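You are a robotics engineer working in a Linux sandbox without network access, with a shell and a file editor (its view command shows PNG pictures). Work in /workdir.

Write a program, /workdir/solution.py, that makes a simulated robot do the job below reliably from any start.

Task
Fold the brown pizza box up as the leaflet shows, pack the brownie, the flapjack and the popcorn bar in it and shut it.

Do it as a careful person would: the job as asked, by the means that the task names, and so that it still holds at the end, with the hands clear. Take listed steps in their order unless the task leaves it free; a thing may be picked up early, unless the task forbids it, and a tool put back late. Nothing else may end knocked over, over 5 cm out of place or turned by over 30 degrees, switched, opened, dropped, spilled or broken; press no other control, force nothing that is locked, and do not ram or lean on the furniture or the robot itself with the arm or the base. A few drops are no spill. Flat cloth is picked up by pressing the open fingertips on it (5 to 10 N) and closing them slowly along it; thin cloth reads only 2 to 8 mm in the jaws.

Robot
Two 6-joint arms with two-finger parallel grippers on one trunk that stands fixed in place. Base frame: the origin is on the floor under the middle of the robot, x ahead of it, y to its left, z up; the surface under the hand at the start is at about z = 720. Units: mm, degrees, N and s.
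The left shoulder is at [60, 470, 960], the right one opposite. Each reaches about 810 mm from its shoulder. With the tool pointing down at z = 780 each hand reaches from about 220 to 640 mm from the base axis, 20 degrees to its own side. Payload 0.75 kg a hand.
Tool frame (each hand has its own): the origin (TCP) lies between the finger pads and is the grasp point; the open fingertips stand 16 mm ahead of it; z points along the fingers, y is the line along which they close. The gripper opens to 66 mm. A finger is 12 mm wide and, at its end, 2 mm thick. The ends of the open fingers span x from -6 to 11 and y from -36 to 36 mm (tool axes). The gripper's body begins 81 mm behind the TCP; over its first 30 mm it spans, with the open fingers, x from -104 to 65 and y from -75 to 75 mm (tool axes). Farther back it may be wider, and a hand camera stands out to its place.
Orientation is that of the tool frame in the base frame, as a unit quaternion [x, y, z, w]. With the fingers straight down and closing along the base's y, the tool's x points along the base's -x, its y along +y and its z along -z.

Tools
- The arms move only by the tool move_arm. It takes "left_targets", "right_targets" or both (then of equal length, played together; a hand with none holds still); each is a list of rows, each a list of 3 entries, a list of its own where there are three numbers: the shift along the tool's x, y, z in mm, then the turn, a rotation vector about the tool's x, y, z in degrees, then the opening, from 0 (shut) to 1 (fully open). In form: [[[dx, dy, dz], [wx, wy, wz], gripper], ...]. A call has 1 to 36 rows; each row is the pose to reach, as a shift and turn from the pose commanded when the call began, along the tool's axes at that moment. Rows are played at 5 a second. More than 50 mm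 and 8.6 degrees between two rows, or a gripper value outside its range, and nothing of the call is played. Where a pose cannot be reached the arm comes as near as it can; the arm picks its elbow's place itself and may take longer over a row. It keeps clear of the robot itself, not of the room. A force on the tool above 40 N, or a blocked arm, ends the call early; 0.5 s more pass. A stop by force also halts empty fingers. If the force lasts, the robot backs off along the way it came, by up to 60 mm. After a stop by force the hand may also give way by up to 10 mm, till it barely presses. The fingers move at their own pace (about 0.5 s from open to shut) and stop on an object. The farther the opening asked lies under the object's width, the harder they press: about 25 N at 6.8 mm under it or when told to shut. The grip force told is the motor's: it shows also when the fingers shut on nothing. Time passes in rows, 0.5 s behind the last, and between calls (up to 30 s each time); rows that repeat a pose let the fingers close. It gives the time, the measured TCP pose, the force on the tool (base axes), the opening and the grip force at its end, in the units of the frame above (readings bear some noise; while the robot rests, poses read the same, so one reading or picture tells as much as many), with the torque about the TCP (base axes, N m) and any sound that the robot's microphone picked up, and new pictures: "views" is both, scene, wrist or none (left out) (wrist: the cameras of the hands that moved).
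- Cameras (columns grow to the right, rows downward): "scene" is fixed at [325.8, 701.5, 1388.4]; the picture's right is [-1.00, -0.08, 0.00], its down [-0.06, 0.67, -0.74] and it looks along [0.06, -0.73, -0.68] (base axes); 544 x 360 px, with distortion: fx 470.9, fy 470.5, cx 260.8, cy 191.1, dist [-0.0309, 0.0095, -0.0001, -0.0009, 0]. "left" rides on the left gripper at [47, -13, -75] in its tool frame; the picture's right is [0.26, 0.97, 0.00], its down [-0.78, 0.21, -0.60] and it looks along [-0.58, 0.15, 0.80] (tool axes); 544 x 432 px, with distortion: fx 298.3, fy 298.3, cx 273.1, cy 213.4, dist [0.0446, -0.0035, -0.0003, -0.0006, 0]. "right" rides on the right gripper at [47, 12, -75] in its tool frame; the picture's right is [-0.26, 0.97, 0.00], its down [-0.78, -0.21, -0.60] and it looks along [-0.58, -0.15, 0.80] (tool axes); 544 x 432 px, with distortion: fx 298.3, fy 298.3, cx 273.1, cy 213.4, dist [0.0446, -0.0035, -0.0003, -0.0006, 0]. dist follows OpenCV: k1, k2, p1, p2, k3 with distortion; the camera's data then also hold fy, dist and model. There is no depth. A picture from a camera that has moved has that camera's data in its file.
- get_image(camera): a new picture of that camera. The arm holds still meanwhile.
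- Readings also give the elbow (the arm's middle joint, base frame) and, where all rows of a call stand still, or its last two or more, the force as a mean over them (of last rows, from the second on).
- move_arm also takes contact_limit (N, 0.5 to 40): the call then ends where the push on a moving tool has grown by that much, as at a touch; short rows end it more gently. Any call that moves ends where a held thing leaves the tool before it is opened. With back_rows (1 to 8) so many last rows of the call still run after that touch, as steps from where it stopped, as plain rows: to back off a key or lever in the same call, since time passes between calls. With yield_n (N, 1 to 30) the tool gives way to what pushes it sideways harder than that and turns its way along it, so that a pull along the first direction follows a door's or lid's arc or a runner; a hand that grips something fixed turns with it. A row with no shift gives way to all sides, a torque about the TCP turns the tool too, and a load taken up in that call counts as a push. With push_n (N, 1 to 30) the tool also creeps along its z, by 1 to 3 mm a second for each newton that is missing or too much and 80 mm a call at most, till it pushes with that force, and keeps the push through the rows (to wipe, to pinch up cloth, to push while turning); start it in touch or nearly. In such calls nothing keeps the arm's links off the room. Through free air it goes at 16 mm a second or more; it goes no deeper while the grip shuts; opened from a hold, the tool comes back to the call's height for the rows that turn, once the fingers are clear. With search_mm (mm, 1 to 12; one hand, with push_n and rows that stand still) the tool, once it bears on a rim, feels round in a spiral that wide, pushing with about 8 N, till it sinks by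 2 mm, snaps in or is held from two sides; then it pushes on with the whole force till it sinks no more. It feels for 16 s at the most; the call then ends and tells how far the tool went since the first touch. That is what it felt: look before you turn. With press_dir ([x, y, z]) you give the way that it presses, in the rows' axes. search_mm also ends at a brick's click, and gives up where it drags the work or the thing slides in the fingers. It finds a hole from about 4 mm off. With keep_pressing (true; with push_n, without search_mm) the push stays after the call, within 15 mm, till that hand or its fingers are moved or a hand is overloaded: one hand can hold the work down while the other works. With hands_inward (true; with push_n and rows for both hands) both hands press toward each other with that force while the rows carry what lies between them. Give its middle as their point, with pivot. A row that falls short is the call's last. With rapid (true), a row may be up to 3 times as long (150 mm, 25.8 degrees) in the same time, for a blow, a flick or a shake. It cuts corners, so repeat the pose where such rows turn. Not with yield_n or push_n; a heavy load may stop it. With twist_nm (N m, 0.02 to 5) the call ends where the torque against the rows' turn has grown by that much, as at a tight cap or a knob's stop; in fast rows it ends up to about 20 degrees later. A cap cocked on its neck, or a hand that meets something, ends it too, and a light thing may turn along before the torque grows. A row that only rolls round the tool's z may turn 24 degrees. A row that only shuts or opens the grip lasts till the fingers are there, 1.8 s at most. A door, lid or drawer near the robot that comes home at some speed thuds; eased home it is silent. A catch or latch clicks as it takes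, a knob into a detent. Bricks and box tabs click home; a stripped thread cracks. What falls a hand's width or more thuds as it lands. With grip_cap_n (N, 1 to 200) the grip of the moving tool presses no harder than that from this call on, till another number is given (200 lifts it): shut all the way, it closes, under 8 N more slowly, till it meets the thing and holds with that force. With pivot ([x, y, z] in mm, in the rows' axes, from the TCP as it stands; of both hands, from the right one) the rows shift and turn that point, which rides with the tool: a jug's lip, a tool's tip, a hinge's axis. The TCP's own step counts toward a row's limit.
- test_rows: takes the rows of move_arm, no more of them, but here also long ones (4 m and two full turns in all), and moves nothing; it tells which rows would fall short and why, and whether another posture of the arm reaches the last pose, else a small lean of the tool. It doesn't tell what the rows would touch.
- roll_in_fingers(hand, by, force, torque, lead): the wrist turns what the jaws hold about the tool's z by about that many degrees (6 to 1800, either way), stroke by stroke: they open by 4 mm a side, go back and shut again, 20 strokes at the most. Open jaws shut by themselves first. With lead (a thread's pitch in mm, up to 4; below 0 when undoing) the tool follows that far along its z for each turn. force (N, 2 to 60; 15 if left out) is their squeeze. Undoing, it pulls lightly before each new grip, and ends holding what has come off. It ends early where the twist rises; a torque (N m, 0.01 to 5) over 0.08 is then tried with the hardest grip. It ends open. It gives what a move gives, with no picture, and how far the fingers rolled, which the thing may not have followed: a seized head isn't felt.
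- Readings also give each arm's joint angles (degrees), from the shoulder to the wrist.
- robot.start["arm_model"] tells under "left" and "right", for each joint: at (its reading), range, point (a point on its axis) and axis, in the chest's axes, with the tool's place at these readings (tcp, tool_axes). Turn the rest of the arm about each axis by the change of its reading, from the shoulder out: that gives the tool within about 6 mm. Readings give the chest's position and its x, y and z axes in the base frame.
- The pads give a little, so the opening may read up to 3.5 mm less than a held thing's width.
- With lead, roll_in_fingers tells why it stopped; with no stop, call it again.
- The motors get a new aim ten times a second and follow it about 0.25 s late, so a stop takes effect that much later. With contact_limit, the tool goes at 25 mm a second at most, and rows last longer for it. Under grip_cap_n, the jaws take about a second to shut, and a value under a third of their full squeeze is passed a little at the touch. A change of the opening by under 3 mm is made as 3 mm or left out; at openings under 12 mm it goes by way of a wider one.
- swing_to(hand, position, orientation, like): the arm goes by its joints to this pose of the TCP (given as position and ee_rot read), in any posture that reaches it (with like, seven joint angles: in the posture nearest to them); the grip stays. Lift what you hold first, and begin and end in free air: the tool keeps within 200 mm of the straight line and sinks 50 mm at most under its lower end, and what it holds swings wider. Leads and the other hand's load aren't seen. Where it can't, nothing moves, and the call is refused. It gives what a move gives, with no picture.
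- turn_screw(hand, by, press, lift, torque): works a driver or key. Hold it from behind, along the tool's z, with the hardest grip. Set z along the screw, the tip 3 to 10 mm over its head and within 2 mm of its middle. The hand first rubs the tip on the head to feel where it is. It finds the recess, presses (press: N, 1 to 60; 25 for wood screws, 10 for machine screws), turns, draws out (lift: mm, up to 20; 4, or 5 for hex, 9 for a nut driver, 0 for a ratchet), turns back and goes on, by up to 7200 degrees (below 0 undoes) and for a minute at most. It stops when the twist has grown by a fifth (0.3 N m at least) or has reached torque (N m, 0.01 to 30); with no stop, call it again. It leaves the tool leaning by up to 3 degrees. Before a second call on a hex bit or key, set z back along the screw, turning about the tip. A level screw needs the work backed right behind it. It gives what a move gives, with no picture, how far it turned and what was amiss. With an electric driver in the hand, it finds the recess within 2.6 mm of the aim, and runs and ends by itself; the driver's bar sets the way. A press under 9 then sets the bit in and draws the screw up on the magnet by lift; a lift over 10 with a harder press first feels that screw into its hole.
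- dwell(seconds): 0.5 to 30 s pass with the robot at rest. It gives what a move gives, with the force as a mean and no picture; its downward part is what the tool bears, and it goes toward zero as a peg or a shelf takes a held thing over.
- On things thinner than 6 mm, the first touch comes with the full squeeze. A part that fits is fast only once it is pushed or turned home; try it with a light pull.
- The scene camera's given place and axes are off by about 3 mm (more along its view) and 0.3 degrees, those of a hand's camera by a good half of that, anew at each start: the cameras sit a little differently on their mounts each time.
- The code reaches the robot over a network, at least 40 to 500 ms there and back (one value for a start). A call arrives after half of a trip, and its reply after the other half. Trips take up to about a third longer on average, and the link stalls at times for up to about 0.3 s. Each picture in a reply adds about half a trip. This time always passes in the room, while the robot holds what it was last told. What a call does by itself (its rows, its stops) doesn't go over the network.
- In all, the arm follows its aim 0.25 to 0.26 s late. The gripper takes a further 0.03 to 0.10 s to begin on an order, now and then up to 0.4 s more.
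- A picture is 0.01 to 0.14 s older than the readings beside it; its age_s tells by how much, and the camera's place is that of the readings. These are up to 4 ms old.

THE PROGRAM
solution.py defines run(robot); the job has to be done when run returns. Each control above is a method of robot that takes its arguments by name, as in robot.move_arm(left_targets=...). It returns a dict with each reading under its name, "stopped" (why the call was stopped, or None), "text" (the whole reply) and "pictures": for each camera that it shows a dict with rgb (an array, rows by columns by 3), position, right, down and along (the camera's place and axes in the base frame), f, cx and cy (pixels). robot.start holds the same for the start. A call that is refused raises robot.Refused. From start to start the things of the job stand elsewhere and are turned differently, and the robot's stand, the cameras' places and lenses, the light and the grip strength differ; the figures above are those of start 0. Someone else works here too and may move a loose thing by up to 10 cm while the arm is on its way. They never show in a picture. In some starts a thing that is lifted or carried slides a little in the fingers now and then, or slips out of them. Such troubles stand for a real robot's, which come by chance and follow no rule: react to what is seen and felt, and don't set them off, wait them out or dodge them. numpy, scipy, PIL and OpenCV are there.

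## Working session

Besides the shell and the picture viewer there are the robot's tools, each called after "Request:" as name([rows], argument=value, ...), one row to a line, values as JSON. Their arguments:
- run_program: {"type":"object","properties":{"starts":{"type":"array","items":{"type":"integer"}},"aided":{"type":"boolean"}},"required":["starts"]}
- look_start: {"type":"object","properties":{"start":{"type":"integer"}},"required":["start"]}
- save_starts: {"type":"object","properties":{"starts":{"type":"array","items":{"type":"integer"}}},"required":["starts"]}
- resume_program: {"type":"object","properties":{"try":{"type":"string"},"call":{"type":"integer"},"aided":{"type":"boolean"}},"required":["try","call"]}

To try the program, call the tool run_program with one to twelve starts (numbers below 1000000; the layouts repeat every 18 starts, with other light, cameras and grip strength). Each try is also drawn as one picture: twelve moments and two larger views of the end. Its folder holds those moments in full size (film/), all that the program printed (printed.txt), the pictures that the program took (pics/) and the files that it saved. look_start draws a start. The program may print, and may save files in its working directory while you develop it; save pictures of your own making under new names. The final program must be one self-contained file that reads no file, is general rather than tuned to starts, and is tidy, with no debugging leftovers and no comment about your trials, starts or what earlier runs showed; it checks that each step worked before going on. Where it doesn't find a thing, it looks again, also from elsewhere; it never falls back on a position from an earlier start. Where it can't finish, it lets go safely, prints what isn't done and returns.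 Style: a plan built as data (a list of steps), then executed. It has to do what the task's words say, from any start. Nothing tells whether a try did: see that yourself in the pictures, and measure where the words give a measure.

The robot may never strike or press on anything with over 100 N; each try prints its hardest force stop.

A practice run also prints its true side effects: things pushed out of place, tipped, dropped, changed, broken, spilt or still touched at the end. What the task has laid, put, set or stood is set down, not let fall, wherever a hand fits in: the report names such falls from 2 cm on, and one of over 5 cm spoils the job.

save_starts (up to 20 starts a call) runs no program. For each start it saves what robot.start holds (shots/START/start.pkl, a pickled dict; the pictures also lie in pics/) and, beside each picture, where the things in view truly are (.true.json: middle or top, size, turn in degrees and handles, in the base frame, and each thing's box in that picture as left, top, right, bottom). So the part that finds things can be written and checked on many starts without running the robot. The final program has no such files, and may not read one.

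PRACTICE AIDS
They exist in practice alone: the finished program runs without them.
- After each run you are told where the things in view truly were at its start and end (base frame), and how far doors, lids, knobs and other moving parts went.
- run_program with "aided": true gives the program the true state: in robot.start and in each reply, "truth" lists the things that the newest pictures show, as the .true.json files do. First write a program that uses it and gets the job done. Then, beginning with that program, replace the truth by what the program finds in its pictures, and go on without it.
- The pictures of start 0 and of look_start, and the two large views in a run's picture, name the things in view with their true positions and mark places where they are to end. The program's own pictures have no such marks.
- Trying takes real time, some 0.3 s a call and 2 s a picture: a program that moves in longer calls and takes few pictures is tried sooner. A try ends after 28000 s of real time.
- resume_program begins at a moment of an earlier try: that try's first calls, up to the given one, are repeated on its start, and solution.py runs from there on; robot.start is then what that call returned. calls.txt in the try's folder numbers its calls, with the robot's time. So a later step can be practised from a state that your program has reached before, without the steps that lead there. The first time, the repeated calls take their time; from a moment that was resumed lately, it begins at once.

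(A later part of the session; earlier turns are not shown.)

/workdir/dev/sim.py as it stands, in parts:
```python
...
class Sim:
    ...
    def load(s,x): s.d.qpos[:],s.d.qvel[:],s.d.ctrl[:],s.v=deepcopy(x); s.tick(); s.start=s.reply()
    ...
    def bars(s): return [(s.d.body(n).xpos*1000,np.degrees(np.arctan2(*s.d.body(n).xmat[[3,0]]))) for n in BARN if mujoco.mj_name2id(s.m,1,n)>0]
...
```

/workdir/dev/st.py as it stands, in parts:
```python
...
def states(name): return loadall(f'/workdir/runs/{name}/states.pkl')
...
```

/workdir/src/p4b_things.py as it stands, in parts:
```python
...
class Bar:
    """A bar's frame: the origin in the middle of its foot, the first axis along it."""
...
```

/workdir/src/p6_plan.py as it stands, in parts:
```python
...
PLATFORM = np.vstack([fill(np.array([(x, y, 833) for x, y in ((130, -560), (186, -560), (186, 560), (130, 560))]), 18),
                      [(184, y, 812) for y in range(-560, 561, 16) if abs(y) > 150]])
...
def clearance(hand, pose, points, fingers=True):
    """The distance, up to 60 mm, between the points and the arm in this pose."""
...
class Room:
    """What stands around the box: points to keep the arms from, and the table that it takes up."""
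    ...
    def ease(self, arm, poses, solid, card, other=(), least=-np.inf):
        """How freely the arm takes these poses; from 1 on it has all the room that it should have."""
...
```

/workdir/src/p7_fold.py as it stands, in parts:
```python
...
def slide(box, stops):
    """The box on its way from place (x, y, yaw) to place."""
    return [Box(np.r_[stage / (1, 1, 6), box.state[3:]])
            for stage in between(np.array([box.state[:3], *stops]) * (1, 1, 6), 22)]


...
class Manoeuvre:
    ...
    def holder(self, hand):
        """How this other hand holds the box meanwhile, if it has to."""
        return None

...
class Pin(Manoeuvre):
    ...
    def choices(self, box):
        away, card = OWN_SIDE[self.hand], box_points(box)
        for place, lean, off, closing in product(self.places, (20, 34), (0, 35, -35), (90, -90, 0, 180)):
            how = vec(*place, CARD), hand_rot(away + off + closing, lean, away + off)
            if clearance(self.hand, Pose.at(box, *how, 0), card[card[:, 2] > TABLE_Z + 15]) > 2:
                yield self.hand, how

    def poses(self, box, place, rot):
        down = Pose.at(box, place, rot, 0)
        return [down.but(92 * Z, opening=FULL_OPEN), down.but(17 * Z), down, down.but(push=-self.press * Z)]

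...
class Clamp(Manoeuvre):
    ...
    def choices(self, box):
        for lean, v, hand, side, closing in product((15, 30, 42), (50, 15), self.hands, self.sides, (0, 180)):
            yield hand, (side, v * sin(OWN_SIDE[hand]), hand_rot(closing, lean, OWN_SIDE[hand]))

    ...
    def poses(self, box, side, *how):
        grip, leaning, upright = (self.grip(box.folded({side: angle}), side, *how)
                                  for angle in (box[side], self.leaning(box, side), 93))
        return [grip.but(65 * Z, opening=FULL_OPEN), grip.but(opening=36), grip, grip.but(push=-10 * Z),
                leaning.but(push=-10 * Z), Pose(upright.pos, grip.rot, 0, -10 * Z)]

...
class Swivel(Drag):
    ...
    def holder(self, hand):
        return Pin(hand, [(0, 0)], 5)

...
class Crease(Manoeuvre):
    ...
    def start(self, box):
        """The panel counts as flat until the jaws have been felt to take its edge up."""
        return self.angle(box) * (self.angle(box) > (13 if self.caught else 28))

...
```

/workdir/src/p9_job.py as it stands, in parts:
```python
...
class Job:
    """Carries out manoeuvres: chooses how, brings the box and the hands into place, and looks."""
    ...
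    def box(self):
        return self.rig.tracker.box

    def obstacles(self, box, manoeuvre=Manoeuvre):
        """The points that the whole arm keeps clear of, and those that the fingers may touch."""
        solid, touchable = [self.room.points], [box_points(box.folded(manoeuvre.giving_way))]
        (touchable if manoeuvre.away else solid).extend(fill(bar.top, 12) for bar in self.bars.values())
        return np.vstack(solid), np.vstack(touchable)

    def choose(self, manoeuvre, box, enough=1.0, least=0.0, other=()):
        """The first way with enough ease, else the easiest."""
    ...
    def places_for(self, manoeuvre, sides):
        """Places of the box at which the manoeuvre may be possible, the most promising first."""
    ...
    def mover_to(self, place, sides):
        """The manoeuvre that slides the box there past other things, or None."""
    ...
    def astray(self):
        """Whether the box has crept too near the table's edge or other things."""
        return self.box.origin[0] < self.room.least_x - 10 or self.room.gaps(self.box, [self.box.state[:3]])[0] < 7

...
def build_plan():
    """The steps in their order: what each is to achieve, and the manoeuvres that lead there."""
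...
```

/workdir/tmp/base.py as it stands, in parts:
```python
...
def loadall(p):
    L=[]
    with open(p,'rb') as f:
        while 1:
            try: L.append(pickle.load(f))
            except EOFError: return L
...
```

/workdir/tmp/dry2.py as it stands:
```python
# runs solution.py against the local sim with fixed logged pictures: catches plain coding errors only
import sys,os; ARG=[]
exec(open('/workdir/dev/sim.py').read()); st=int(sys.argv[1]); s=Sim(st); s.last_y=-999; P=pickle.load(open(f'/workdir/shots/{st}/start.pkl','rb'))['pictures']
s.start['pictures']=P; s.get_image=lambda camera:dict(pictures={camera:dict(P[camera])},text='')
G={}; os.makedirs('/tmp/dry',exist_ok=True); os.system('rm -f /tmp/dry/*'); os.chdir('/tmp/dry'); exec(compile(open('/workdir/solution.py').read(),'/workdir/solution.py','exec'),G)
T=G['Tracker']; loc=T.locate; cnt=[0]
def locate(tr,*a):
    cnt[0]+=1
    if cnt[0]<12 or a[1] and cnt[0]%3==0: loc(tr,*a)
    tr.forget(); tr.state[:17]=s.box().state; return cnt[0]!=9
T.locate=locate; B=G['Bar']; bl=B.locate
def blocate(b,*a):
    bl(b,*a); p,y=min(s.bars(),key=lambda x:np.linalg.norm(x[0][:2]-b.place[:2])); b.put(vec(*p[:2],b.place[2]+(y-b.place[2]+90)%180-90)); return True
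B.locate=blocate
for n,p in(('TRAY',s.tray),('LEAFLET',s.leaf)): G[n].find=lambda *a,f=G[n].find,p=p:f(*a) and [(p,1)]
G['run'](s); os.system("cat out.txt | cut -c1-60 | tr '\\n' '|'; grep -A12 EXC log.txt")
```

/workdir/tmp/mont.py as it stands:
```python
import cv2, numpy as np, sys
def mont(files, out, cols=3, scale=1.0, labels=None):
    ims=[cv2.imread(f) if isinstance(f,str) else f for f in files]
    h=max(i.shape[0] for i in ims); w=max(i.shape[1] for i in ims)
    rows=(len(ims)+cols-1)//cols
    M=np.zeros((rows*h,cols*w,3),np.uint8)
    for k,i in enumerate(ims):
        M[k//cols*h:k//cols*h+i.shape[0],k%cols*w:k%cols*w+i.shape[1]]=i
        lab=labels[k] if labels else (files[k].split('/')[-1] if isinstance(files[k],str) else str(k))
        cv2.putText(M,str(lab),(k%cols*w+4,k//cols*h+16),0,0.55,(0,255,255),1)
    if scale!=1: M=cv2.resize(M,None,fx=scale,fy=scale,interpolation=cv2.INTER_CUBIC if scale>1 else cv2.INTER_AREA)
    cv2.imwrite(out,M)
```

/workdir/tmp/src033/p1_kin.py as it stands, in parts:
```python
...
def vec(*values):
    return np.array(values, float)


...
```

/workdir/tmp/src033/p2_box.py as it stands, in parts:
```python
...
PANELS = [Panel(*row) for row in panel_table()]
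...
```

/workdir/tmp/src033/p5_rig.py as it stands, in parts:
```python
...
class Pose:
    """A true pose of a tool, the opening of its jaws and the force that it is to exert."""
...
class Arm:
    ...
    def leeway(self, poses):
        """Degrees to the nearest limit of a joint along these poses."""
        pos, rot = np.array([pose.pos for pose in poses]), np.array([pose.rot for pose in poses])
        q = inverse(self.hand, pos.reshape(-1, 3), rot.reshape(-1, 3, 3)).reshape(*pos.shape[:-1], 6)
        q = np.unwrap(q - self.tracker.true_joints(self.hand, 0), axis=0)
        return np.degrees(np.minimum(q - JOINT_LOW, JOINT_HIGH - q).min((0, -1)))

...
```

```bash
cd /workdir && sed -n 420,800p src/p7_fold.py
```

```text
    def done(self, job):
        self.latched = job.rig.clicks > 0
        return self.latched

    def ranges(self, box):
        return {name: (89, 90) if self.latched else (0, 98) for name in self.HINGES}

    def choices(self, box):
        for pitch, u, flip in product((0, 12, -12), (0, 20, -20), (90, -90)):
            yield "left", (u, hand_rot(flip, pitch), np.interp(self.least_ease, (0.1, 0.5), (10, 26)))

    def pose(self, box, u, rot, angles, depth, lean):
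        """The inner finger lies this deep on the inner wall, the outer one near the front wall."""
        stage, slope = box.folded(dict(zip(self.HINGES, angles))), sum(angles)
        face = max(slope, 80)
        tip = stage.on_panel("inner", u, INNER_EDGE, -CARD / 2) - depth * vec(0, -cos(face), sin(face))
        across, inward = vec(0, cos(lean), sin(lean)), vec(0, sin(angles[0]), cos(angles[0]))
        backing = (tip - stage.on_panel("front", u, -WALL_V, -CARD / 2)) @ inward / (across @ inward)
        opening = min(backing + np.interp(angles[0], (50, 70), (20, 2)), np.interp(slope, (80, 135), (0, 60)))
        push = np.interp(slope, (50, 150, 210, 250), (3, 3, 5, 0)) * vec(0, sin(np.clip(slope, 80, 150)), cos(slope))
        return Pose.at(box, tip - (opening / 2 + 2 * (slope < 140)) * across, turn(X, lean) @ rot, opening, push)

    def poses(self, box, u, rot, first_lean):
        start = [box[name] for name in self.HINGES]
        depth = np.clip(box.on_panel("inner", u, INNER_EDGE)[2] - 4, 4, 16)
        poses = [self.pose(box, u, rot, angles, depth,
                           np.interp(angles.sum(), (80, 140, 175, 235), (first_lean, 42, 36, 0)))
                 for angles in between(np.maximum([start, *self.ARC], start), 7)]
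        poses += [self.pose(box, u, rot, angles, 6, lean) for *angles, lean in self.TUCK]
        before = poses[0].but(-12 * box.axes[:, 1], push=(0, 0, 0))
        return [before.but(60 * Z, opening=FULL_OPEN), before] + poses

    def perform(self, job, hand, how):
        rig = job.rig
        above, before, *way = self.poses(job.box, *how)
        low, *tuck, seat = way[-len(self.TUCK):]
        rig.move({hand: [above.but(opening=before.opening)] * 3 + [before]}, pace=15, free=True, grip_cap_n=200)
        arc = way[:-len(self.TUCK)]
        for part in (arc[:-8], arc[-8:-6], arc[-6:-4], arc[-4:]):
            rig.move({hand: part}, pace=6)
            if rig.measured(hand).pos[2] > rig.arms[hand].pose.pos[2] + 13:
                break
        else:
            rig.move({holder: release[:1] for holder, release in job.release.items()})
            if self.tuck(rig, hand, low, [pose.but(2.5 * Z) for pose in tuck]):
                self.seat(rig, hand, tuck[-1].but(2 * Z), seat, job.box.axes[:, 1])
        last = rig.arms[hand].pose.but(opening=max(rig.arms[hand].pose.opening, 22), push=(0, 0, 0))
        self.latched = rig.clicks > 0
        job.finish(hand, [last] * 2 + [raised(hand, last, 110), raised(hand, last.but(opening=FULL_OPEN), 140)],
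                   self.ranges(job.box))

    @staticmethod
    def tuck(rig, hand, low, way):
        """Closes the jaws on the double wall; tells whether they have it."""
        for _ in range(4):
            rig.move({hand: [low.but(push=-5 * Z)]}, pace=5, hold=2)
            lack = np.clip((rig.measured(hand).pos - low.pos)[2], -3, 9)
            rig.move({hand: [low.but(push=-(5 + lack) * Z)]}, hold=10)
            rig.move({hand: [pose.but(opening=max(pose.opening - 12, 0)) for pose in way]}, pace=2, hold=2)
            if rig.measured(hand).opening < 13:
                break
        return rig.measured(hand).opening > 4.5

    @staticmethod
    def seat(rig, hand, tight, seated, backward):
        """Shut on the double wall, the hand rolls so that the inner finger works the tabs down till they click."""
        for push in (14, 24, 24, 28, 14, 28, 28, 28):
            rig.move({hand: [tight.but(0, 0, -4 * backward)] * 3 + [seated.but(0, 0, -4 * backward - push * Z)]},
                     pace=2, hold=push // 3)
            if rig.clicks:
                break
            rig.move({hand: [seated.but(opening=0), seated.but(opening=14), tight.but(-Z, 14)]}, pace=6)


class Square(Manoeuvre):
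    """Both fingertips press the locked double wall down square."""
    wants_room, pressed = False, False

    def done(self, job):
        return self.pressed or self.tries < 5

    def choices(self, box):
        for lean, hand, closing in product((0, 15), HANDS, (0, 180)):
            yield hand, (hand_rot(closing, lean, OWN_SIDE[hand]),)

    def poses(self, box, rot):
        down = Pose.at(box, vec(0, 4 - WALL_V, WALL + CARD), rot, FULL_OPEN)
        return [down.but(70 * Z), down.but(12 * Z), down]

    def perform(self, job, hand, how):
        above, near, down = self.poses(job.box, *how)
        job.rig.move({hand: [near]}, pace=15, free=True)
        job.rig.move({hand: [down, down.but(push=-20 * Z)]}, pace=6, hold=4)
        self.pressed = True
        job.finish(hand, [down, above], {})


class Prise(Manoeuvre):
    """The fingers take a standing wing lightly and bend the lid up, so that a finger can get under it."""
    ARC = [(7, 5), (14, 10), (24, 10), (34, 10), (44, 10)]

    def holder(self, hand):
        return Pin(hand, [(u, v) for v, u in product((-20, -35), (0, 35, -35))])

    def done(self, job):
        return job.box.on_panel("lid", 0, FLAP_V)[2] >= 24

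    def ranges(self, box):
        return {"back": (0, 34), "lid": (-2, 25)}

    def choices(self, box):
        for pitch, tilt, wing, flip in product((0, -12), (4, 14, -6), ("near wing", "far wing"), (0, 180)):
            yield "right", (wing, pitch, tilt, flip)

    def poses(self, box, wing, pitch, tilt, flip):
        sign = np.sign(PANELS[INDEX[wing]].corners[0, 0])
        way = [Pose.at(box, box.folded({"back": back, "lid": lid, wing: 99}).on_panel(wing, sign * (WING_U + 24), 265),
                       turn(X, pitch + (back + lid) / 2) @ turn(Y, -sign * tilt) @ hand_rot(flip), 0)
               for back, lid in [(box["back"], box["lid"])] + self.ARC]
        return [way[0].but(65 * Z, opening=FULL_OPEN), way[0].but(opening=30)] + way

    def perform(self, job, hand, how):
        _, around, *way = self.poses(job.box, *how)
        job.rig.move({hand: [around]}, pace=15, free=True)
        job.rig.move({hand: way[:1]}, hold=8, grip_cap_n=8)
        job.rig.move({hand: way}, pace=9, hold=15, carrying=True)
        job.rig.move({hand: way[:-5:-1]}, pace=12)
        loose = way[-4].but(opening=30)
        job.finish(hand, [loose] * 2 + [loose.but(-40 * loose.rot[:, 2]), loose.but(-80 * loose.rot[:, 2], FULL_OPEN)],
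                   self.ranges(job.box))


class Lid(Prise):
    """The outer finger of the open hand takes the lid's far edge up, until the back wall stands."""
    ARC = [(14, 10), (84, 12)]

    def done(self, job):
        return job.box["back"] + job.box["lid"] >= 26

    def ranges(self, box):
        return {"back": (0, 87), "lid": (-2, 30)}

    def choices(self, box):
        for tilt, pitch, u, flip in product((10, 20), (0, 15), (0, 25), (90, -90)):
            yield "right", (u, turn(X, -tilt) @ hand_rot(flip, pitch))

    def poses(self, box, u, rot):
        start = vec(box["back"], box["lid"])
        depth = min(box.on_panel("lid", u, FLAP_V)[2] - 5, 22)
        finger, poses = FULL_OPEN / 2 * rot[:, 1] * np.sign(rot[1, 1]), []
        for back, lid in between([start, *np.maximum(self.ARC, start + 14)], 4):
            slope = back + lid
            overlap = np.interp(slope, (45, 70), (3, 0))
            edge = box.folded({"back": back, "lid": lid}).on_panel("lid", u, FLAP_V + CARD / 2 - overlap, -CARD / 2)
            tip = edge - depth * turn(X, max(slope, 75))[:, 1]
            push = turn(X, slope) @ (0, -overlap, 1)
            poses.append(Pose.at(box, tip - finger, rot, FULL_OPEN, push))
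        before = poses[0].but(14 * box.axes[:, 1], push=(0, 0, 0))
        return [before.but(55 * Z), before] + poses

    def perform(self, job, hand, how):
        _, before, *way = self.poses(job.box, *how)
        job.rig.move({hand: [before]}, pace=15, free=True)
        job.rig.move({hand: way}, pace=9, hold=5)
        back = [pose.but(push=(0, 0, 0)) for pose in way[:-min(len(way), 13):-2]]
        job.finish(hand, back + [back[-1].but(50 * Z)], self.ranges(job.box),
                   Look.along("left", job.box.to_base((0, -30, 0)), 190, job.box.yaw + 90))


class Tuck(Manoeuvre):
    """Both fingertips keep the box from sliding forward, and are then at hand to push the flap in."""
    ready = pushing = None

    def choices(self, box):
        for lean, closing in product((45, 35, 55), (0, 180)):
            yield "left", (hand_rot(closing, lean, OWN_SIDE["left"]),)

    def poses(self, box, rot):
        return [Pose.at(box, vec(0, v - WALL_V, z), rot, FULL_OPEN)
                for v, z in ((-10, 140), (-18, 30), (-6, 30), (-18, 66), (12, 66))]

    def perform(self, job, hand, how):
        _, near, touching, self.ready, self.pushing = self.poses(job.box, *how)
        job.rig.move({hand: [near]}, pace=15, free=True)
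        job.rig.move({hand: [touching]}, pace=6)
        job.release = {hand: [self.ready, raised(hand, self.ready, 150)]}


class Shut(Manoeuvre):
    """Shut fingers take the lid over and work their way to its middle. They wait while the flap, which
    would land on the front wall, is tucked in, and then press the lid home until its creases have set."""
    ARC, giving_way = [(86, 14), (90, 60), (90, 74)], {"back": 90, "lid": 90}

    def __init__(self):
        self.tuck = Tuck()

    def holder(self, hand):
        return self.tuck

    def done(self, job):
        return job.box["back"] + job.box["lid"] >= 163

    def ranges(self, box):
        return {"back": (20, 91), "lid": (-2, 95)}

    def choices(self, box):
        for lean, off, closing in product((30, 38, 24), (0, 25, -25), (90, -90, 0, 180)):
            yield "right", (hand_rot(OWN_SIDE["right"] + off + closing, lean, OWN_SIDE["right"] + off),)

    @staticmethod
    def pose(box, rot, back, lid):
        """A lid that is bent already is pushed near its crease, so that the back wall rises first."""
        edge = box.folded({"back": back, "lid": lid}).on_panel("lid", 0, FLAP_V, -CARD / 2 - 1)
        slope = max(back + lid, 88)
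        depth = np.interp(slope, (88, 125), (25, 85)) + np.interp(back, (72, 88), (65, 0)) * (lid > 35)
        return Pose.at(box, edge - depth * turn(X, slope)[:, 1], rot, 0)

    def poses(self, box, rot):
        start = vec(box["back"], box["lid"])
        arc = np.maximum(self.ARC, np.minimum(start + 8, self.ARC[-1]))
        poses = [self.pose(box, rot, *angles) for angles in between([start, *arc], 4)]
        before = poses[0].but(-22 * box.axes @ turn(X, max(start.sum(), 90))[:, 2])
        return [before.but(55 * Z, FULL_OPEN), before] + poses + [self.pose(box, rot, 90, 90)]

    def perform(self, job, hand, how):
        above, before, *arc, home = self.poses(job.box, *how)
        job.rig.move({hand: [above.but(opening=0)] * 3 + [before]}, pace=15, free=True)
        for part in (arc[:-12], arc[-12:-5], arc[-5:-2], arc[-2:]):
            job.rig.move({hand: part}, pace=9, free=True)
        if self.tuck_in(job, hand, how):
            for rows in (50, 20):
                job.rig.move({hand: [home.but(push=-12 * Z)]}, pace=2, hold=rows)
                job.rig.move({hand: [home, home.but(14 * Z)]}, pace=3)
        last = job.rig.arms[hand].pose
        job.finish(hand, [raised(hand, last, 200), raised(hand, last.but(opening=FULL_OPEN), 230)], self.ranges(job.box))

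    def tuck_in(self, job, hand, how):
        """Lowers the lid while the other hand pushes the flap; tells whether that has passed the wall."""
        rig, tuck = job.rig, self.tuck
        rig.move({"left": [tuck.ready]}, pace=12, free=True)
        for farther, lids in ((0, (77, 79, 81)), (4, [81]), (8, [81])):
            rig.move({"left": [tuck.pushing.but(farther * job.box.axes[:, 1])]}, pace=5)
            for lid in lids:
                rig.move({hand: [self.pose(job.box, *how, 90, lid)]}, pace=3, free=True)
            passed = rig.measured(hand).pos[2] < rig.arms[hand].pose.pos[2] + 3.5
            if passed:
                break
        rig.move({"left": [tuck.ready]}, pace=12)
        return passed


class Pack(Manoeuvre):
    """The left hand takes a bar gently by its long sides and sets it down across the box."""
    away = 2
    GRIP, OPEN, TIP_HEIGHT, LIFT = 4.0, 56.0, 10.0, 68.0
    SLANTS, PITCHES = (0, 10, -10, 16, -16, 21, -21), (0, 15, -15, 25, -25, 36, -36)

    def __init__(self, name, v):
        self.name, self.v, self.bar, self.grasp, self.foot = name, v, None, None, None

    def done(self, job):
        """The bar is to lie in its place; the more tries that takes, the farther off it may be."""
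        self.bar = job.bars[self.name]
        return bool(np.all(abs(job.box.to_box(self.bar.top)[:, :2] - (0, self.v)) < (76, 40 - self.tries)))

    def aim(self, job, hands):
        job.find_bar(self.name)

    def choices(self, box):
        for slant, roll, pitch, take, put in product(self.SLANTS, (0, 10, 18), self.PITCHES, (0, 180), (0, 180)):
            if roll == 0 or self.v > 0:
                yield "left", (hand_rot(90, pitch), turn(X, slant) @ turn(Z, take), turn(X, roll) @ turn(Z, put))

    @classmethod
    def taking(cls, bar, rot):
        """The hand above the bar, and with its jaws around it."""
        around = Pose.at(bar, max(cls.TIP_HEIGHT, 4 + cls.OPEN / 2 * abs(rot[2, 1])) * Z, rot, cls.OPEN)
        return [around.but(80 * Z, opening=FULL_OPEN), around]

    def poses(self, box, rot, take, put):
        foot = vec(0, self.v, CARD + BAR[1] / 2 * abs(put[2, 1]))
        down = Pose.at(box, foot + self.TIP_HEIGHT * put[:, 2], put @ rot, 0)
        return [*self.taking(self.bar, take @ rot), down.but(self.LIFT * Z), down]

    def perform(self, job, hand, how):
        rig = job.rig
        _, around, over, _ = self.poses(job.box, *how)
        rig.move({hand: [around.but(25 * Z)]}, pace=15, free=True)
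        rig.move({hand: [around]}, pace=8)
        self.grasp = Pose.at(self.bar, self.TIP_HEIGHT * Z, how[1] @ how[0], 0)
        self.foot = (self.bar.top - BAR * Z - self.grasp.pos) @ self.grasp.rot
        rig.move({hand: [self.grasp]}, hold=8, grip_cap_n=self.GRIP)
        self.carry(rig, over)
        held = over.pos + block((-75, 75), (-24, 24), (-8, 36)) @ over.rot.T
        if not rig.tracker.locate(rig.views(*HANDS, screens=[held]), {}, 3) and self.tries > 5:
            raise Trouble("the box is no longer where it was")
        self.set_down(rig, self.poses(job.box, *how)[-1])
        job.look([hand, "scene"], {})
        job.find_bar(self.name, sure=0.4)

    def holds(self, rig):
        """Whether the jaws have the bar, which is taken to have come as far as the hand."""
        now = rig.measured("left")
        self.bar.put(vec(*(now.pos + now.rot @ TIP)[:2], bearing(now.rot[:, 0])))
        return 15 < now.opening < self.OPEN - 6

    def carry(self, rig, goal):
        arm = rig.arms["left"]
        up = arm.pose.but(Z * max(goal.pos[2] - arm.pose.pos[2], 0))
        high = [raised("left", pose, self.LIFT - (self.foot @ pose.rot[2]).min()) for pose in arm.swing(up, goal)]
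        for way in ([arm.pose.but(10 * Z)], [up] + high):
            rig.move({"left": way}, pace=18, free=len(way) > 1, carrying=True)
            if not self.holds(rig):
                raise Trouble(f"the jaws do not hold the {self.name}")

    def set_down(self, rig, down):
        rig.move({"left": [down.but(20 * Z)]}, pace=12, free=True, carrying=True)
        rig.move({"left": [down, down.but(push=-1.5 * Z)]}, pace=6)
        self.holds(rig)
        self.grasp, loose = None, down.but(opening=max(rig.measured("left").opening, BAR[1]) + 6)
        out = loose.but(-50 * loose.rot[:, 2])
        rig.move({"left": [loose] * 5 + [out, raised("left", out, 125).but(opening=FULL_OPEN)]}, pace=12, free=True)

    def recover(self, job):
        """A bar that is still in the jaws goes back to where it lay."""
        if self.grasp and self.holds(job.rig):
            with suppress(Trouble):
                self.carry(job.rig, self.grasp.but(self.LIFT * Z))
                self.set_down(job.rig, self.grasp)
        self.grasp = None
        super().recover(job)
        job.find_bar(self.name)


class Nudge(Manoeuvre):
    """Both fingertips push a bar that the hand cannot take sideways, to where it can."""
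    tries, away, wants_room, least_ease = 4, 3, False, 0.05

    def __init__(self, name):
        self.name, self.bar, self.shifts = name, None, []

    def ease(self, job, shift):
        bar, obstacles, best = copy(self.bar), job.obstacles(job.box, self), 0
        bar.put(bar.place + shift * bar.axes[:, 1])
        for slant, pitch, closing in product(Pack.SLANTS, Pack.PITCHES, (90, -90)):
            if best < 1:
                poses = Pack.taking(bar, turn(X, slant) @ hand_rot(closing, pitch))
                best = max(best, job.room.ease(job.rig.arms["left"], poses, *obstacles, least=best))
        return best

    def done(self, job):
        self.bar = job.bars[self.name]
        if self.ease(job, 0) > 0.6:
            return True
        self.shifts = [1.4 * shift for shift in (12, -12, 25, -25, 45, -45, 70, -70) if self.ease(job, shift) > 0.6]
        return False

    def aim(self, job, hands):
        job.find_bar(self.name)

    def choices(self, box):
        return (("left", how) for how in product(self.shifts, (0, 20, 35, 42, 46, 50, 55), (0, 180)))

    def poses(self, box, shift, lean, closing):
        sign = np.sign(shift)
        before, after = (Pose.at(self.bar, vec(0, way - sign * (BAR[1] / 2 + 5 + 0.2 * angle), 16),
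                                 hand_rot(closing, angle, sign * 90), FULL_OPEN)
                         for way, angle in ((-3 * sign, lean), (shift, 0.7 * lean)))
        return [before.but(60 * Z), before, after]

    def perform(self, job, hand, how):
        _, before, after = self.poses(job.box, *how)
        job.rig.move({hand: [before]}, pace=12, free=True)
        job.rig.move({hand: [after, after.toward(before, 0.15)]}, pace=6)
        self.bar.put(self.bar.place + how[0] * self.bar.axes[:, 1])
        job.rig.move({hand: [raised(hand, job.rig.arms[hand].pose, 110)]}, pace=15, free=True)
        job.find_bar(self.name)
```

```bash
cd /workdir && sleep 200; cat tmp/dry.out; pgrep -f dry2; cat /tmp/dry/out.txt | cut -c1-60 | tr '\n' '|'
```

```text
14964
14966
LOST@0/10|LOST@1/0.1|LOST@2/0.1|LOST@3/0.1|LOST@4/0.1|LOST@5/0.1|LOST@6/0.1|STEP 0 t40|LOST@7/3|LOST@8/36|LOST@9/125|21 Crease FS=19|LOST@10/3|LOST@11/36|38 Side FS=91|STEP 1 t131|58 Carry [373. -11. 165.] |58 Crease |65 Crease |LOST@12/36|77 Crease |88 Crease |99 Crease NS=16|LOST@13/36|111 Side NS=90|STEP 2 t322|134 Carry [353. -49. 176.] |134 Ear |142 Ear FBE=105|STEP 3 t371|155 Ear |155 Carry [ 363. -110.  177.] |155 Ear |163 Ear NBE=105|STEP 4 t424|176 Ear FFE=99|STEP 5 t461|190 Ear |190 Ear |
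```

```bash
cd /workdir && while pgrep -f dry2.py >/dev/null; do sleep 5; done; cat tmp/dry.out
```

```text
LOST@0/10|LOST@1/0.1|LOST@2/0.1|LOST@3/0.1|LOST@4/0.1|LOST@5/0.1|LOST@6/0.1|STEP 0 t40|LOST@7/3|LOST@8/36|LOST@9/125|21 Crease FS=19|LOST@10/3|LOST@11/36|38 Side FS=91|STEP 1 t131|58 Carry [373. -11. 165.] |58 Crease |65 Crease |LOST@12/36|77 Crease |88 Crease |99 Crease NS=16|LOST@13/36|111 Side NS=90|STEP 2 t322|134 Carry [353. -49. 176.] |134 Ear |142 Ear FBE=105|STEP 3 t371|155 Ear |155 Carry [ 363. -110.  177.] |155 Ear |163 Ear NBE=105|STEP 4 t424|176 Ear FFE=99|STEP 5 t461|190 Ear |190 Ear |190 Ear |190 Ear |190 Ear |190 Ear |190 Ear |190 Ear |190 Ear |FAILED 5 every try has failed|END t465 cpu399|FAILED 5
```

```bash
cd /workdir && tail -22 /tmp/dry/log.txt | cut -c1-220; cat src/p6_plan.py; cat tmp/base.py; cat dev/loc.py | head -60
```

```text
184 t447 s4 mov l7: e[0.2 0.1 0.3] F[ 8. -9.  6.] T0.00 g0/16.8   
185 t454 s4 mov l28: e[-2.8 -2.  -0.3] F[  8. -10.   6.] T0.00 g0/16.8   
186 t457 s4 mov l14: e[-0.3 -0.3 -2.6] F[ 2. -1. -3.] T0.00 g66.0/0.0   
187 t461 s4 mov r12: e[-0.9  0.7 -0.4] F[ 1.  2. -5.] T0.00 g66.0/0.0   
188 t0 s4 get   
189 t0 s4 get   
190 t0 s4 get   
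== 176 Ear FFE=99
== STEP 5 t461
== 190 Ear 
== 190 Ear 
== 190 Ear 
== 190 Ear 
== 190 Ear 
== 190 Ear 
== 190 Ear 
== 190 Ear 
== 190 Ear 
== FAILED 5 every try has failed
191 t463 s5 mov l5: e[-0.3 -0.3  0.1] F[ 1. -1. -4.] T0.00 g66.0/0.0   
192 t465 s5 mov r7: e[-0.2  0.1 -0. ] F[ 0.  1. -5.] T0.00 g66.0/0.0   
== END t465 cpu399
# ------------------------------------------------- keeping clear of things

def fill(corners, step):
    """Points spread over a flat convex polygon and along its rim."""
    rim = np.vstack([np.linspace(a, b, int(np.linalg.norm(b - a) / step) + 1, endpoint=False)
                     for a, b in zip(corners, np.roll(corners, -1, 0))])
    middle = rim.mean(0)
    rings = int(np.linalg.norm(rim - middle, axis=1).min() / (1.5 * step))
    return np.vstack([rim] + [middle + (k + 0.5) / (rings + 0.5) * (rim[::2] - middle) for k in range(rings)])


def wires(shape, step=20.0):
    """Points along the lines that join a shape's corners."""
    return np.vstack([np.linspace(a, b, int(np.linalg.norm(b - a) / step) + 2)
                      for i, a in enumerate(shape) for b in shape[:i] if np.isclose(a, b).sum() == 2] + [shape])


PANEL_POINTS = [fill(panel.corners, 15) for panel in PANELS]
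BODY_BLOCKS = np.array([(shape.min(0), shape.max(0)) for shape in hand_shapes(0)[2:]])
BODY_POINTS = np.unique(np.vstack([wires(shape) for shape in hand_shapes(0)[2:]]), axis=0)
FINGER_FACES = np.unique(ConvexHull(finger_shape(1, 0)).equations.round(4), axis=0)
PLATFORM = np.vstack([fill(np.array([(x, y, 833) for x, y in ((130, -560), (186, -560), (186, 560), (130, 560))]), 18),
                      [(184, y, 812) for y in range(-560, 561, 16) if abs(y) > 150]])


def box_points(box):
    return np.vstack([points @ rot.T + shift for points, rot, shift in zip(PANEL_POINTS, box.rots, box.shifts)])


def arm_points(hand, pose):
    _, _, joints, axes = chain(hand, inverse(hand, pose.pos, pose.rot))
    around = 40 * np.array([axes[1], np.cross(axes[1], axes[3])])
    forearm = np.linspace(joints[2], joints[3], 8)[:, None] + np.vstack([around, -around])
    local = np.vstack([BODY_POINTS, *hand_shapes(pose.opening)[:2]])
    return np.vstack([pose.pos + local @ pose.rot.T, *forearm])


def clearance(hand, pose, points, fingers=True):
    """The distance, up to 60 mm, between the points and the arm in this pose."""
    local = (points - pose.pos) @ pose.rot
    local = local[(abs(local - (-23, 0, -100)) < (150, 136, 176)).all(1)]
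    outside = np.maximum(np.maximum(BODY_BLOCKS[:, :1] - local, local - BODY_BLOCKS[:, 1:]), 0)
    gap = np.sqrt((outside ** 2).sum(2).min(initial=3600))
    if fingers:
        local[:, 1] = abs(local[:, 1]) - pose.opening / 2
        gap = (local @ FINGER_FACES[:, :3].T + FINGER_FACES[:, 3]).max(1).min(initial=gap)
    elbow, wrist = chain(hand, inverse(hand, pose.pos, pose.rot))[2][2:4]
    high = points[points[:, 2] > wrist[2] - 100] - wrist
    along = np.clip(high @ (elbow - wrist) / FOREARM ** 2, 0, 1)
    return (np.linalg.norm(high - along[:, None] * (elbow - wrist), axis=1) - 45).min(initial=gap)


def some(poses):
    return poses[:2] + poses[:1:-max(len(poses) // 7, 1)][::-1]


class Room:
    """What stands around the box: points to keep the arms from, and the table that it takes up."""

    def __init__(self, surfaces, blank):
        """The table is trusted only a little beyond where the blank lay on it."""
        self.points, self.last_y = np.vstack([PLATFORM, *surfaces]), box_points(blank)[:, 1].min() - 10
        self.least_x = np.clip(335, blank.origin[0] - 90, blank.origin[0] - 20)
        fence = np.linspace((0, self.last_y - 110, 0), (900, self.last_y - 110, 0), 90)
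        self.taken = cKDTree(np.vstack([fence, *surfaces])[:, :2])

    def gaps(self, box, places):
        """How far the box would lie from other things in each of these places."""
        outline = np.vstack([box.corners(panel.name) for panel in PANELS])
        outline = fill(box.to_box(outline[ConvexHull(outline[:, :2]).vertices]), 20)
        points = np.array([(outline @ turn(Z, yaw).T)[:, :2] + (x, y) for x, y, yaw in places])
        return self.taken.query(points, distance_upper_bound=30)[0].min(1)

    def ease(self, arm, poses, solid, card, other=(), least=-np.inf):
        """How freely the arm takes these poses; from 1 on it has all the room that it should have."""
        ease = arm.leeway(poses) / 6
        for pose in some(poses):
            if ease <= least:
                break
            ease = min(ease, clearance(arm.hand, pose, solid) / 10, (pose.pos[1] - self.last_y) / 10,
                       clearance(arm.hand, pose, card, fingers=False) / 6,
                       ((BODY_POINTS @ pose.rot[2]).min() + pose.pos[2] - TABLE_Z) / 10,
                       clearance(arm.hand, pose, other) / 30 if len(other) else ease)
        return ease


def raised(hand, pose, height):
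    """The pose lifted to at least this height, and drawn in if that takes it beyond reach."""
    pose = pose.but(Z * max(TABLE_Z + height - pose.pos[2], 0), push=(0, 0, 0))
    while inverse(hand, pose.pos, pose.rot)[2] < JOINT_LOW[2] + np.radians(5):
        pose = pose.but(5 * unit(SHOULDER[hand] - pose.pos) * (1, 1, 0))
    return pose


def route(arm, goal, points):
    """A way through free air to the goal, or None."""
    ends = np.array([arm.pose.pos, goal.pos])
    needed = np.array([clearance(arm.hand, pose, points) for pose in (arm.pose, goal)]) - 4
    for height in (0, 120, 180, 250, 330):
        start, end = raised(arm.hand, arm.pose, height), raised(arm.hand, goal, height)
        for stops in ([start, end], [start, parked(arm.hand), end]):
            way = [start] + [pose for a, b in zip(stops, stops[1:]) for pose in arm.swing(a, b)] + [goal]
            poses = (a.toward(b, share) for a, b in zip([arm.pose] + way, way)
                     for share in np.linspace(0, 1, a.rows_to(b, 25) + 1)[1:])
            if all(arm.reaches(pose) and clearance(arm.hand, pose, points)
                   > min(25, *(needed + 0.2 * np.maximum(np.linalg.norm(ends - pose.pos, axis=1) - 60, 0)))
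                   for pose in poses):
                return way
    return None


def hand_rot(closing, lean=0.0, toward=0.0):
    """Fingers down and closing along one bearing, the hand then leaning toward another."""
    y = vec(cos(closing), sin(closing), 0)
    return turn(vec(-sin(toward), cos(toward), 0), lean) @ np.column_stack([np.cross(Z, y), y, -Z])


def parked(hand):
    if hand == "left":
        return Pose(vec(310, 300, 960), hand_rot(15), FULL_OPEN)
    return Pose(vec(330, -480, 1000), hand_rot(165), FULL_OPEN)


import glob,pickle,sys,time
sys.path.insert(0,'/workdir/tmp')
for f in sorted(glob.glob('/workdir/src/p*.py')): exec(compile(open(f).read(),f,'exec'))
from mont import mont
np.set_printoptions(precision=2,suppress=True,linewidth=220)
def loadall(p):
    L=[]
    with open(p,'rb') as f:
        while 1:
            try: L.append(pickle.load(f))
            except EOFError: return L
CEN={'front wall':(0,-116.2),'wall top':(0,-144.2),'right side':(111.1,0),'left side':(-111.1,0),'inner wall':(0,-171.5),'back wall':(0,116.3),'lid':(0,227.4),'':(0,0),'left front ear':(-111,-117.6),'right front ear':(111,-117.6),'left back ear':(-111,115.85),'right back ear':(111,115.85)}
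def flat_truth(things):
    T={t['name'][16:]:t for t in things if t['name'].startswith('brown p')}
    a=np.array([complex(*CEN[k]) for k in CEN if k in T]); b=np.array([complex(*T[k]['centre'][:2]) for k in CEN if k in T])
    yaw=np.angle(((b-b.mean())*np.conj(a-a.mean())).sum()); t=b.mean()-a.mean()*np.exp(1j*yaw); return vec(t.real,t.imag,np.degrees(yaw)%360)
def overlay(tr,v,box=None,sc=1):
    im=cv2.resize((255*(v.rgb[...,::-1]/255)**.75).astype('uint8'),None,fx=sc,fy=sc,interpolation=cv2.INTER_CUBIC); ch,m,px,dark=tr.strokes_in(v,box or tr.box)
    if len(ch):
        for p,c in zip(px,v.peaks(px,dark)): cv2.line(im,*(((p[0,[2,-3]]+.5)*sc-.5)*16).astype(int).tolist(),(0,int(255*c),int(255*(1-c))),1,cv2.LINE_AA,4)
    return im
def rundir(n): return sorted(glob.glob(f'/workdir/runs/{n}*'))[-1]
def withpics(d,r):
    for c,p in r['pictures'].items(): p['rgb']=cv2.imread(glob.glob(f"{d}/{c}_{r['n']:03d}_*.jpg")[0])[...,::-1]
    return r
def tracker_at(r):
    t=Tracker(r['track'][2]); t.state=r['track'][0].copy(); t.spread=r['track'][1].astype(float); return t
# local run: loc.py STARTS [from [to]] [-v] [-p]   (states are cached per step in /tmp/st)
import sys; ARG=sys.argv[1:]
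exec(open('/workdir/dev/sim.py').read())
V='-v' in ARG; PIC='-p' in ARG; ARG=[a for a in ARG if a[0]!='-']; os.makedirs('/tmp/st',exist_ok=True); np.set_printoptions(precision=0)
ABB=lambda n:''.join(w[0] for w in n.split()).upper() if ' ' in n else n
def ANG(b,ref=None): return ' '.join(f"{ABB(p.name)}={b[p.name]:.0f}" for p in PANELS[1:] if abs(b[p.name]-(ref[p.name] if ref else 0))>1.5)
exec(open('/workdir/dev/oracle.py').read())
def one(st):
    PLAN=build_plan(); s=Sim(st); out=[]; ims=[]; a,b=int(ARG[1]) if len(ARG)>1 else 0,int(ARG[2]) if len(ARG)>2 else len(PLAN); s.last_y=box_points(s.box())[:,1].min()-10
    if a: s.load(pickle.load(open(f'/tmp/st/{st}_{a}','rb')))
    job=Job(s); job.sim=s; oracle_survey(job); mv=s.move_arm; ref=[s.box()]
    def move(**k):
        r=mv(**k)
        if V: print(f"   t{r['time']:.0f}",*[f"{h[0]}{len(k[h+'_targets'])} e{(job.rig.arms[h].measured(r).pos-job.rig.arms[h].pose.pos)@job.box.axes} F{r[h+'_wrist_force']@job.box.axes} g{r[h+'_grip_width']:.0f}/{r[h+'_gripper_force']:.0f}" for h in HANDS if h+'_targets' in k],s.box().state[:3],ANG(s.box(),ref[0]),r['stopped'] or '',r['text'][5:],*([{h:job.rig.arms[h].pose.pos for h in HANDS if h+'_targets' in k}.popitem()[1],{k:round(f) for k,f in s.hits.items() if f>25}] if 'POS' in os.environ else []))
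        if PIC: ims.append(s.draw(*eval(os.environ.get('EYE','()'))))
        return r
    def each(i,T):
        if (ANG(s.box(),ref[0]) or "ALL" in os.environ) and i%int(os.environ['EACH'])==0:
            print(f'      [{len(ims)}]',i,ANG(s.box(),ref[0]),*[f"F{s.force(h)@job.box.axes} g{s.d.qpos[8*HANDS.index(h)+6]*2000:.0f}" for h in T],s.box().state[:3])
            if PIC: ims.append(s.draw(*eval(os.environ.get('EYE','()'))))
    if 'EACH' in os.environ: s.each=each
    if 'TRIES' in os.environ:
        for _,m in PLAN: m[-1].tries=int(os.environ['TRIES'])
    s.move_arm=move; att=job.attempt
    def attempt(m):
        ref[0]=s.box(); s.hits={}; s.peak[:]=0; n=len(out)
        try: return att(m)
        except Trouble as e: out.append(f'!{e}'); raise (KeyError() if 'no room' in str(e) or sum(o[0]=='!' for o in out[-3:])==3 else e)
        finally:
            bad=[f'{k[0]}/{k[1]}:{f:.0f}' for k,f in s.hits.items() if f>.3 and not(('finger' in k[0] and k[1][:4] not in('left','righ')) or k[0]=='table' and 'finger' in k[1])]; s.hits={}
            if len(out)==n: out.append((f'drag{s.box().state[:3]}' if isinstance(m,Drag) else ANG(s.box(),ref[0]) or (f'P{s.box().to_box(s.bars()[BARN.index(m.name)][0])}' if isinstance(m,Pack) else '-'))+(' HIT'+str(bad) if bad else ''))
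            if V: print(out[-1])
    job.attempt=attempt; t0=time.time(); ok=True
    for i in range(a,b):
        try: job.carry_out(PLAN[i][1])
        except (Trouble,KeyError) as e: ok=False
        if not ok: out.append(f'FAILED {i}'); break
        pickle.dump(s.save(),open(f'/tmp/st/{st}_{i+1}','wb'))
    if PIC: mont(eval('ims['+os.environ.get('SEL','-12:')+']'),'/workdir/tmp/a.png',4,1,list(map(str,range(20))))
    return f"{st}: {s.v['t']:.0f}s ({time.time()-t0:.0f}) "+', '.join(out)
if 1:
    import multiprocessing as mp; sts=eval(ARG[0]); sts=[sts] if isinstance(sts,int) else list(sts); one.__module__='__main__'
    for r in (mp.Pool(2).imap(one,sts) if len(sts)>1 else map(one,sts)): print(r,flush=True)
```

```bash
cd /workdir && cat > tmp/q1.py <<'E'
exec(open('/workdir/tmp/base.py').read())
L=loadall('/tmp/dry/states.pkl'); d=[l for l in L if l['tag']=='s5'][0]
class R: start=pickle.load(open('/workdir/shots/2/start.pkl','rb'))
job=Job(R); tr=job.rig.tracker; tr.state,tr.spread,tr.mounts=d['track']; job.room=Room.__new__(Room); vars(job.room).update(d['room'])
for h,a in job.rig.arms.items(): a.droop,a.sense,a.command,a.joints,a.most_force,p=d['arms'][h]; a.pose=Pose(**p)
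job.bars.update({k:Bar(*b,[]) for k,b in d['bars'].items()})
print(job.box.state,[p.name for p in PANELS], job.room.least_x, job.room.last_y, {k:b.place for k,b in job.bars.items()})
m=build_plan()[5][1][0]
print(job.choose(m,job.box), job.astray())
sides=['far side','near side']
for i,place in enumerate(islice(job.places_for(m,sides),12)):
    mv=job.mover_to(place,sides); w=job.choose(m,slide(job.box,[place])[-1],.9,0.05); print(place,bool(mv),w and w.ease)
E
OMP_NUM_THREADS=1 python3 tmp/q1.py
```

```text
[ 361.92 -112.17  177.14   -0.      0.     -0.01    0.     -0.      0.06   88.21    0.09  103.62    0.16   90.74   98.72  102.34    0.08] ['bottom', 'front', 'top', 'inner', 'back', 'lid', 'flap', 'near side', 'near front ear', 'near back ear', 'near wing', 'far side', 'far front ear', 'far back ear', 'far wing'] 278.20198920475065 -397.2699949372699 {'brownie': array([450.35, 343.91,  69.  ]), 'flapjack': array([385., 369.,  69.]), 'popcorn bar': array([319.65, 394.09,  69.  ])}
None False
[350.2 -50.  176. ] True None
[350.2 -90.  182. ] True None
[374.2 -50.  170. ] True None
[362.2 -90.  170. ] True None
[362.2 -10.  170. ] True None
[326.2 -50.  188. ] True None
[338.2 -10.  182. ] True None
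[326.2 -70.  170. ] True None
[350.2 -50.  158. ] True None
[338.2 -90.  188. ] True None
[ 362.2 -110.   170. ] True None
[362.2 -50.  176. ] True None
```

```bash
cd /workdir && cat src/p5_rig.py; cat >> tmp/q1.py <<'E'
box=slide(job.box,[vec(362,-50,176)])[-1]; ob=job.obstacles(box,m)
print(tr.state[17:])
for hand,how in list(m.choices(box))[:8]:
    P=m.poses(box,*how); print(hand,job.rig.arms[hand].leeway(P),job.room.ease(job.rig.arms[hand],P,*ob))
h=m.holder('right')
for hand,how in list(h.choices(box)):
    P=h.poses(box,*how); print(hand,job.rig.arms[hand].leeway(P),job.room.ease(job.rig.arms[hand],P,*ob),min(clearance(hand,p,PLATFORM) for p in P))
E
sed -i 's/,12)):$/,0)):/' tmp/q1.py; OMP_NUM_THREADS=1 python3 tmp/q1.py
```

```text
# ---------------------------------------------------------- moving the arms

JOINT_FRICTION = np.radians([0.22, 0.65, 0.45, 0.15, 0.15, 0.35])
JOINT_STIFFNESS = vec(85, 360, 290, 85, 50, 10.4) * 1000
FRICTION_TORQUE = vec(0.6, 2.0, 2.8, 0, 0, 0) * 1000
MOST_ROWS, MOST_READ_FORCE = 36, 30.0


class Trouble(Exception):
    """A move or a step did not go as planned."""


class Pose:
    """A true pose of a tool, the opening of its jaws and the force that it is to exert."""

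    def __init__(self, pos, rot, opening, push=(0, 0, 0)):
        self.pos, self.rot, self.opening, self.push = pos, rot, opening, np.asarray(push, float)

    @staticmethod
    def at(box, tip, rot, opening, push=(0, 0, 0)):
        """The pose with the point between the fingertips at `tip`; all is given in the box frame."""
        return Pose(box.to_base(tip - rot @ TIP), box.axes @ rot, opening, box.axes @ push)

    def but(self, shift=(0, 0, 0), opening=None, push=None):
        return Pose(self.pos + shift, self.rot, self.opening if opening is None else opening,
                    self.push if push is None else push)

    def toward(self, other, share):
        return Pose(self.pos + share * (other.pos - self.pos), self.rot @ spin(share * rotvec(self.rot.T @ other.rot)),
                    self.opening + share * (other.opening - self.opening), self.push + share * (other.push - self.push))

    def rows_to(self, other, pace):
        angle = np.degrees(np.linalg.norm(rotvec(self.rot.T @ other.rot)))
        return int(max(np.linalg.norm(other.pos - self.pos) / pace, angle / min(2 + pace / 4, 6.5),
                       np.linalg.norm(other.push - self.push) / 5)) + 1


class Arm:
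    """Turns true poses into commands, allowing for reading errors, friction and the joints' softness."""

    def __init__(self, hand, tracker, reply):
        self.hand, self.tracker, self.most_force = hand, tracker, MOST_READ_FORCE
        self.droop = np.radians([0, 1.0, 0, 0, 0.2, 0])
        self.restart(reply, FULL_OPEN, None)

    def measured(self, reply):
        true = self.tracker.true_joints(self.hand, read_joints(reply, self.hand))
        return Pose(*forward(self.hand, true), reply[self.hand + "_grip_width"])

    def restart(self, reply, opening, command):
        """Takes the arm as it stands. A stop leaves it adrift, with a command that is known only roughly."""
        self.joints, self.sense, self.adrift = read_joints(reply, self.hand), np.zeros(6), command is None
        self.command = command or forward(self.hand, self.joints - self.droop)
        self.pose = self.measured(reply).but(opening=opening)

    def stopped(self, reply, why):
        if "force" in why and self.hand in why:
            self.most_force = max(self.most_force - 2, 22)
        self.restart(reply, self.pose.opening, None)

    def readings_for(self, pose):
        return inverse(self.hand, pose.pos, pose.rot) - self.tracker.true_joints(self.hand, 0)

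    def reaches(self, pose):
        return within_limits(self.readings_for(pose))

    def leeway(self, poses):
        """Degrees to the nearest limit of a joint along these poses."""
        pos, rot = np.array([pose.pos for pose in poses]), np.array([pose.rot for pose in poses])
        q = inverse(self.hand, pos.reshape(-1, 3), rot.reshape(-1, 3, 3)).reshape(*pos.shape[:-1], 6)
        q = np.unwrap(q - self.tracker.true_joints(self.hand, 0), axis=0)
        return np.degrees(np.minimum(q - JOINT_LOW, JOINT_HIGH - q).min((0, -1)))

    def swing(self, start, goal):
        """The way to the goal along which all joints turn evenly."""
        a, b = (inverse(self.hand, pose.pos, pose.rot) for pose in (start, goal))
        shares = np.linspace(0, 1, int(np.degrees(abs(b - a).max()) / 12) + 2)[1:]
        return [Pose(*forward(self.hand, a + share * (b - a)), goal.opening) for share in shares]

    def rows(self, poses):
        start, axes = self.command
        rows = []
        for self.pose in poses:
            joints = self.readings_for(self.pose)
            self.sense = np.clip(self.sense + (joints - self.joints) / np.radians(0.15), -1, 1)
            self.joints = joints
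            levers, push = jacobian(self.hand, joints, TIP)[:3].T, self.pose.push
            drag = np.linalg.pinv(levers) @ (self.sense * FRICTION_TORQUE)
            while np.linalg.norm(push + drag) > self.most_force and np.linalg.norm(push) > 10:
                push = 0.95 * push
            give = levers @ push / JOINT_STIFFNESS
            pos, rot = self.command = forward(self.hand, joints - self.droop + self.sense * JOINT_FRICTION + give)
            rows.append([((pos - start) @ axes).tolist(), np.degrees(rotvec(axes.T @ rot)).tolist(),
                         float(np.clip(self.pose.opening / FULL_OPEN, 0, 1))])
        return rows

    def learn(self, reply):
        """Called at rest in free air: what the joints still lack is asked for from now on."""
        self.droop += 0.8 * (read_joints(reply, self.hand) - self.joints)


class Rig:
    """Both arms and the cameras."""

    def __init__(self, robot):
        self.robot, self.reply, self.clicks, self.bars = robot, robot.start, 0, {}
        self.tracker = Tracker({hand: measure_mount(View(hand, robot.start)) for hand in HANDS})
        self.arms = {hand: Arm(hand, self.tracker, robot.start) for hand in HANDS}

    def measured(self, hand):
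        return self.arms[hand].measured(self.reply)

    def move(self, paths, pace=30.0, hold=0, free=False, carrying=False, checked=True, **options):
        """Plays a list of poses for each hand; the k-th poses of both are reached together."""
        poses = {hand: [self.arms[hand].pose] for hand in paths}
        for k in range(max(map(len, paths.values()))):
            legs = {hand: (poses[hand][-1], path[min(k, len(path) - 1)]) for hand, path in paths.items()}
            count = max(a.rows_to(b, pace) for a, b in legs.values())
            for hand, (a, b) in legs.items():
                poses[hand] += [a.toward(b, (i + 1) / count) for i in range(count)]
        poses = {hand: path[1:] + path[-1:] * hold for hand, path in poses.items()}
        for hand, path in poses.items():
            if checked and not all(map(self.arms[hand].reaches, path)):
                raise Trouble(f"the {hand} arm does not reach")
        while any(poses.values()):
            targets = {hand + "_targets": self.arms[hand].rows(path[:MOST_ROWS]) for hand, path in poses.items()}
            try:
                self.reply = self.robot.move_arm(**targets, **options)
            except self.robot.Refused as refusal:
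                self.reply = {**self.reply, "stopped": str(refusal), "text": ""}
            self.clicks += self.reply["text"].count("click")
            stop = self.reply["stopped"] or ""
            if stop or "short" in self.reply["text"]:
                for arm in self.arms.values():
                    arm.stopped(self.reply, stop)
                if carrying or "left the tool" not in stop:
                    raise Trouble(f"a move was cut short ({stop})")
            row = re.search(r"row (\d+)", stop)
            poses = {hand: path[int(row[1]) if row else MOST_ROWS:] for hand, path in poses.items()}
        for arm in (self.arms[hand] for hand in paths if free):
            if arm.adrift:
                self.swing(arm.hand, *arm.command)
            elif not arm.pose.push.any():
                arm.learn(self.reply)

    def swing(self, hand, pos, rot):
        """Rows count from the last command, so this gives the arm one that is known exactly."""
        try:
            self.reply = self.robot.swing_to(hand=hand, position=pos.tolist(),
                                             orientation=Rotation.from_matrix(rot).as_quat().tolist())
        except self.robot.Refused as refusal:
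            raise Trouble(f"the {hand} arm cannot swing there") from refusal
        self.arms[hand].restart(self.reply, self.arms[hand].pose.opening, (pos, rot))

    def views(self, *cameras, screens=()):
        """These cameras' pictures, from the last reply if it has them."""
        replies = [self.reply if name in self.reply.get("pictures", {}) else self.robot.get_image(camera=name)
                   for name in cameras]
        screens = [*screens, *(np.vstack([bar.top, bar.top - BAR * Z]) for bar in self.bars.values())]
        return [self.tracker.prepare(View(name, {**self.reply, **reply}), screens)
                for name, reply in zip(cameras, replies)]


[ 361.92 -112.17  177.14   -0.      0.     -0.01    0.     -0.      0.06   88.21    0.09  103.62    0.16   90.74   98.72  102.34    0.08] ['bottom', 'front', 'top', 'inner', 'back', 'lid', 'flap', 'near side', 'near front ear', 'near back ear', 'near wing', 'far side', 'far front ear', 'far back ear', 'far wing'] 278.20198920475065 -397.2699949372699 {'brownie': array([450.35, 343.91,  69.  ]), 'flapjack': array([385., 369.,  69.]), 'popcorn bar': array([319.65, 394.09,  69.  ])}
None False
[0. 0. 0. 0. 0. 0. 0. 0. 0. 0. 0. 0. 0. 0. 0. 0. 0. 0.]
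left 23.50345964176528 0.0
left 27.32273514408206 0.0
left 27.47750248747875 0.0
left 27.999153840634442 0.9679448315335348
left -2.58102148645025 -0.43017024774170837
left 26.872880396952876 0.0
left 26.265509842893156 0.0
left 26.755171341041123 0.0
right 14.664589230647033 0.08582777295641505 0.8582777295641506
right 13.689328372943788 0.0 0.0
right 18.518045775925096 0.07708487551000331 0.7708487551000331
right 17.493582861540162 0.0 0.0
right 2.591548253976877 0.0 0.0
right 2.8584725000438427 0.0 0.0
right 2.098219904300696 0.0 0.0
right 1.9200716010900942 0.0 0.0
right 6.71207861322266 0.0 0.0
right 17.852240774394023 0.0 0.0
right 12.1858459367826 0.0 0.0
right 14.790365233853345 0.0 0.0
```

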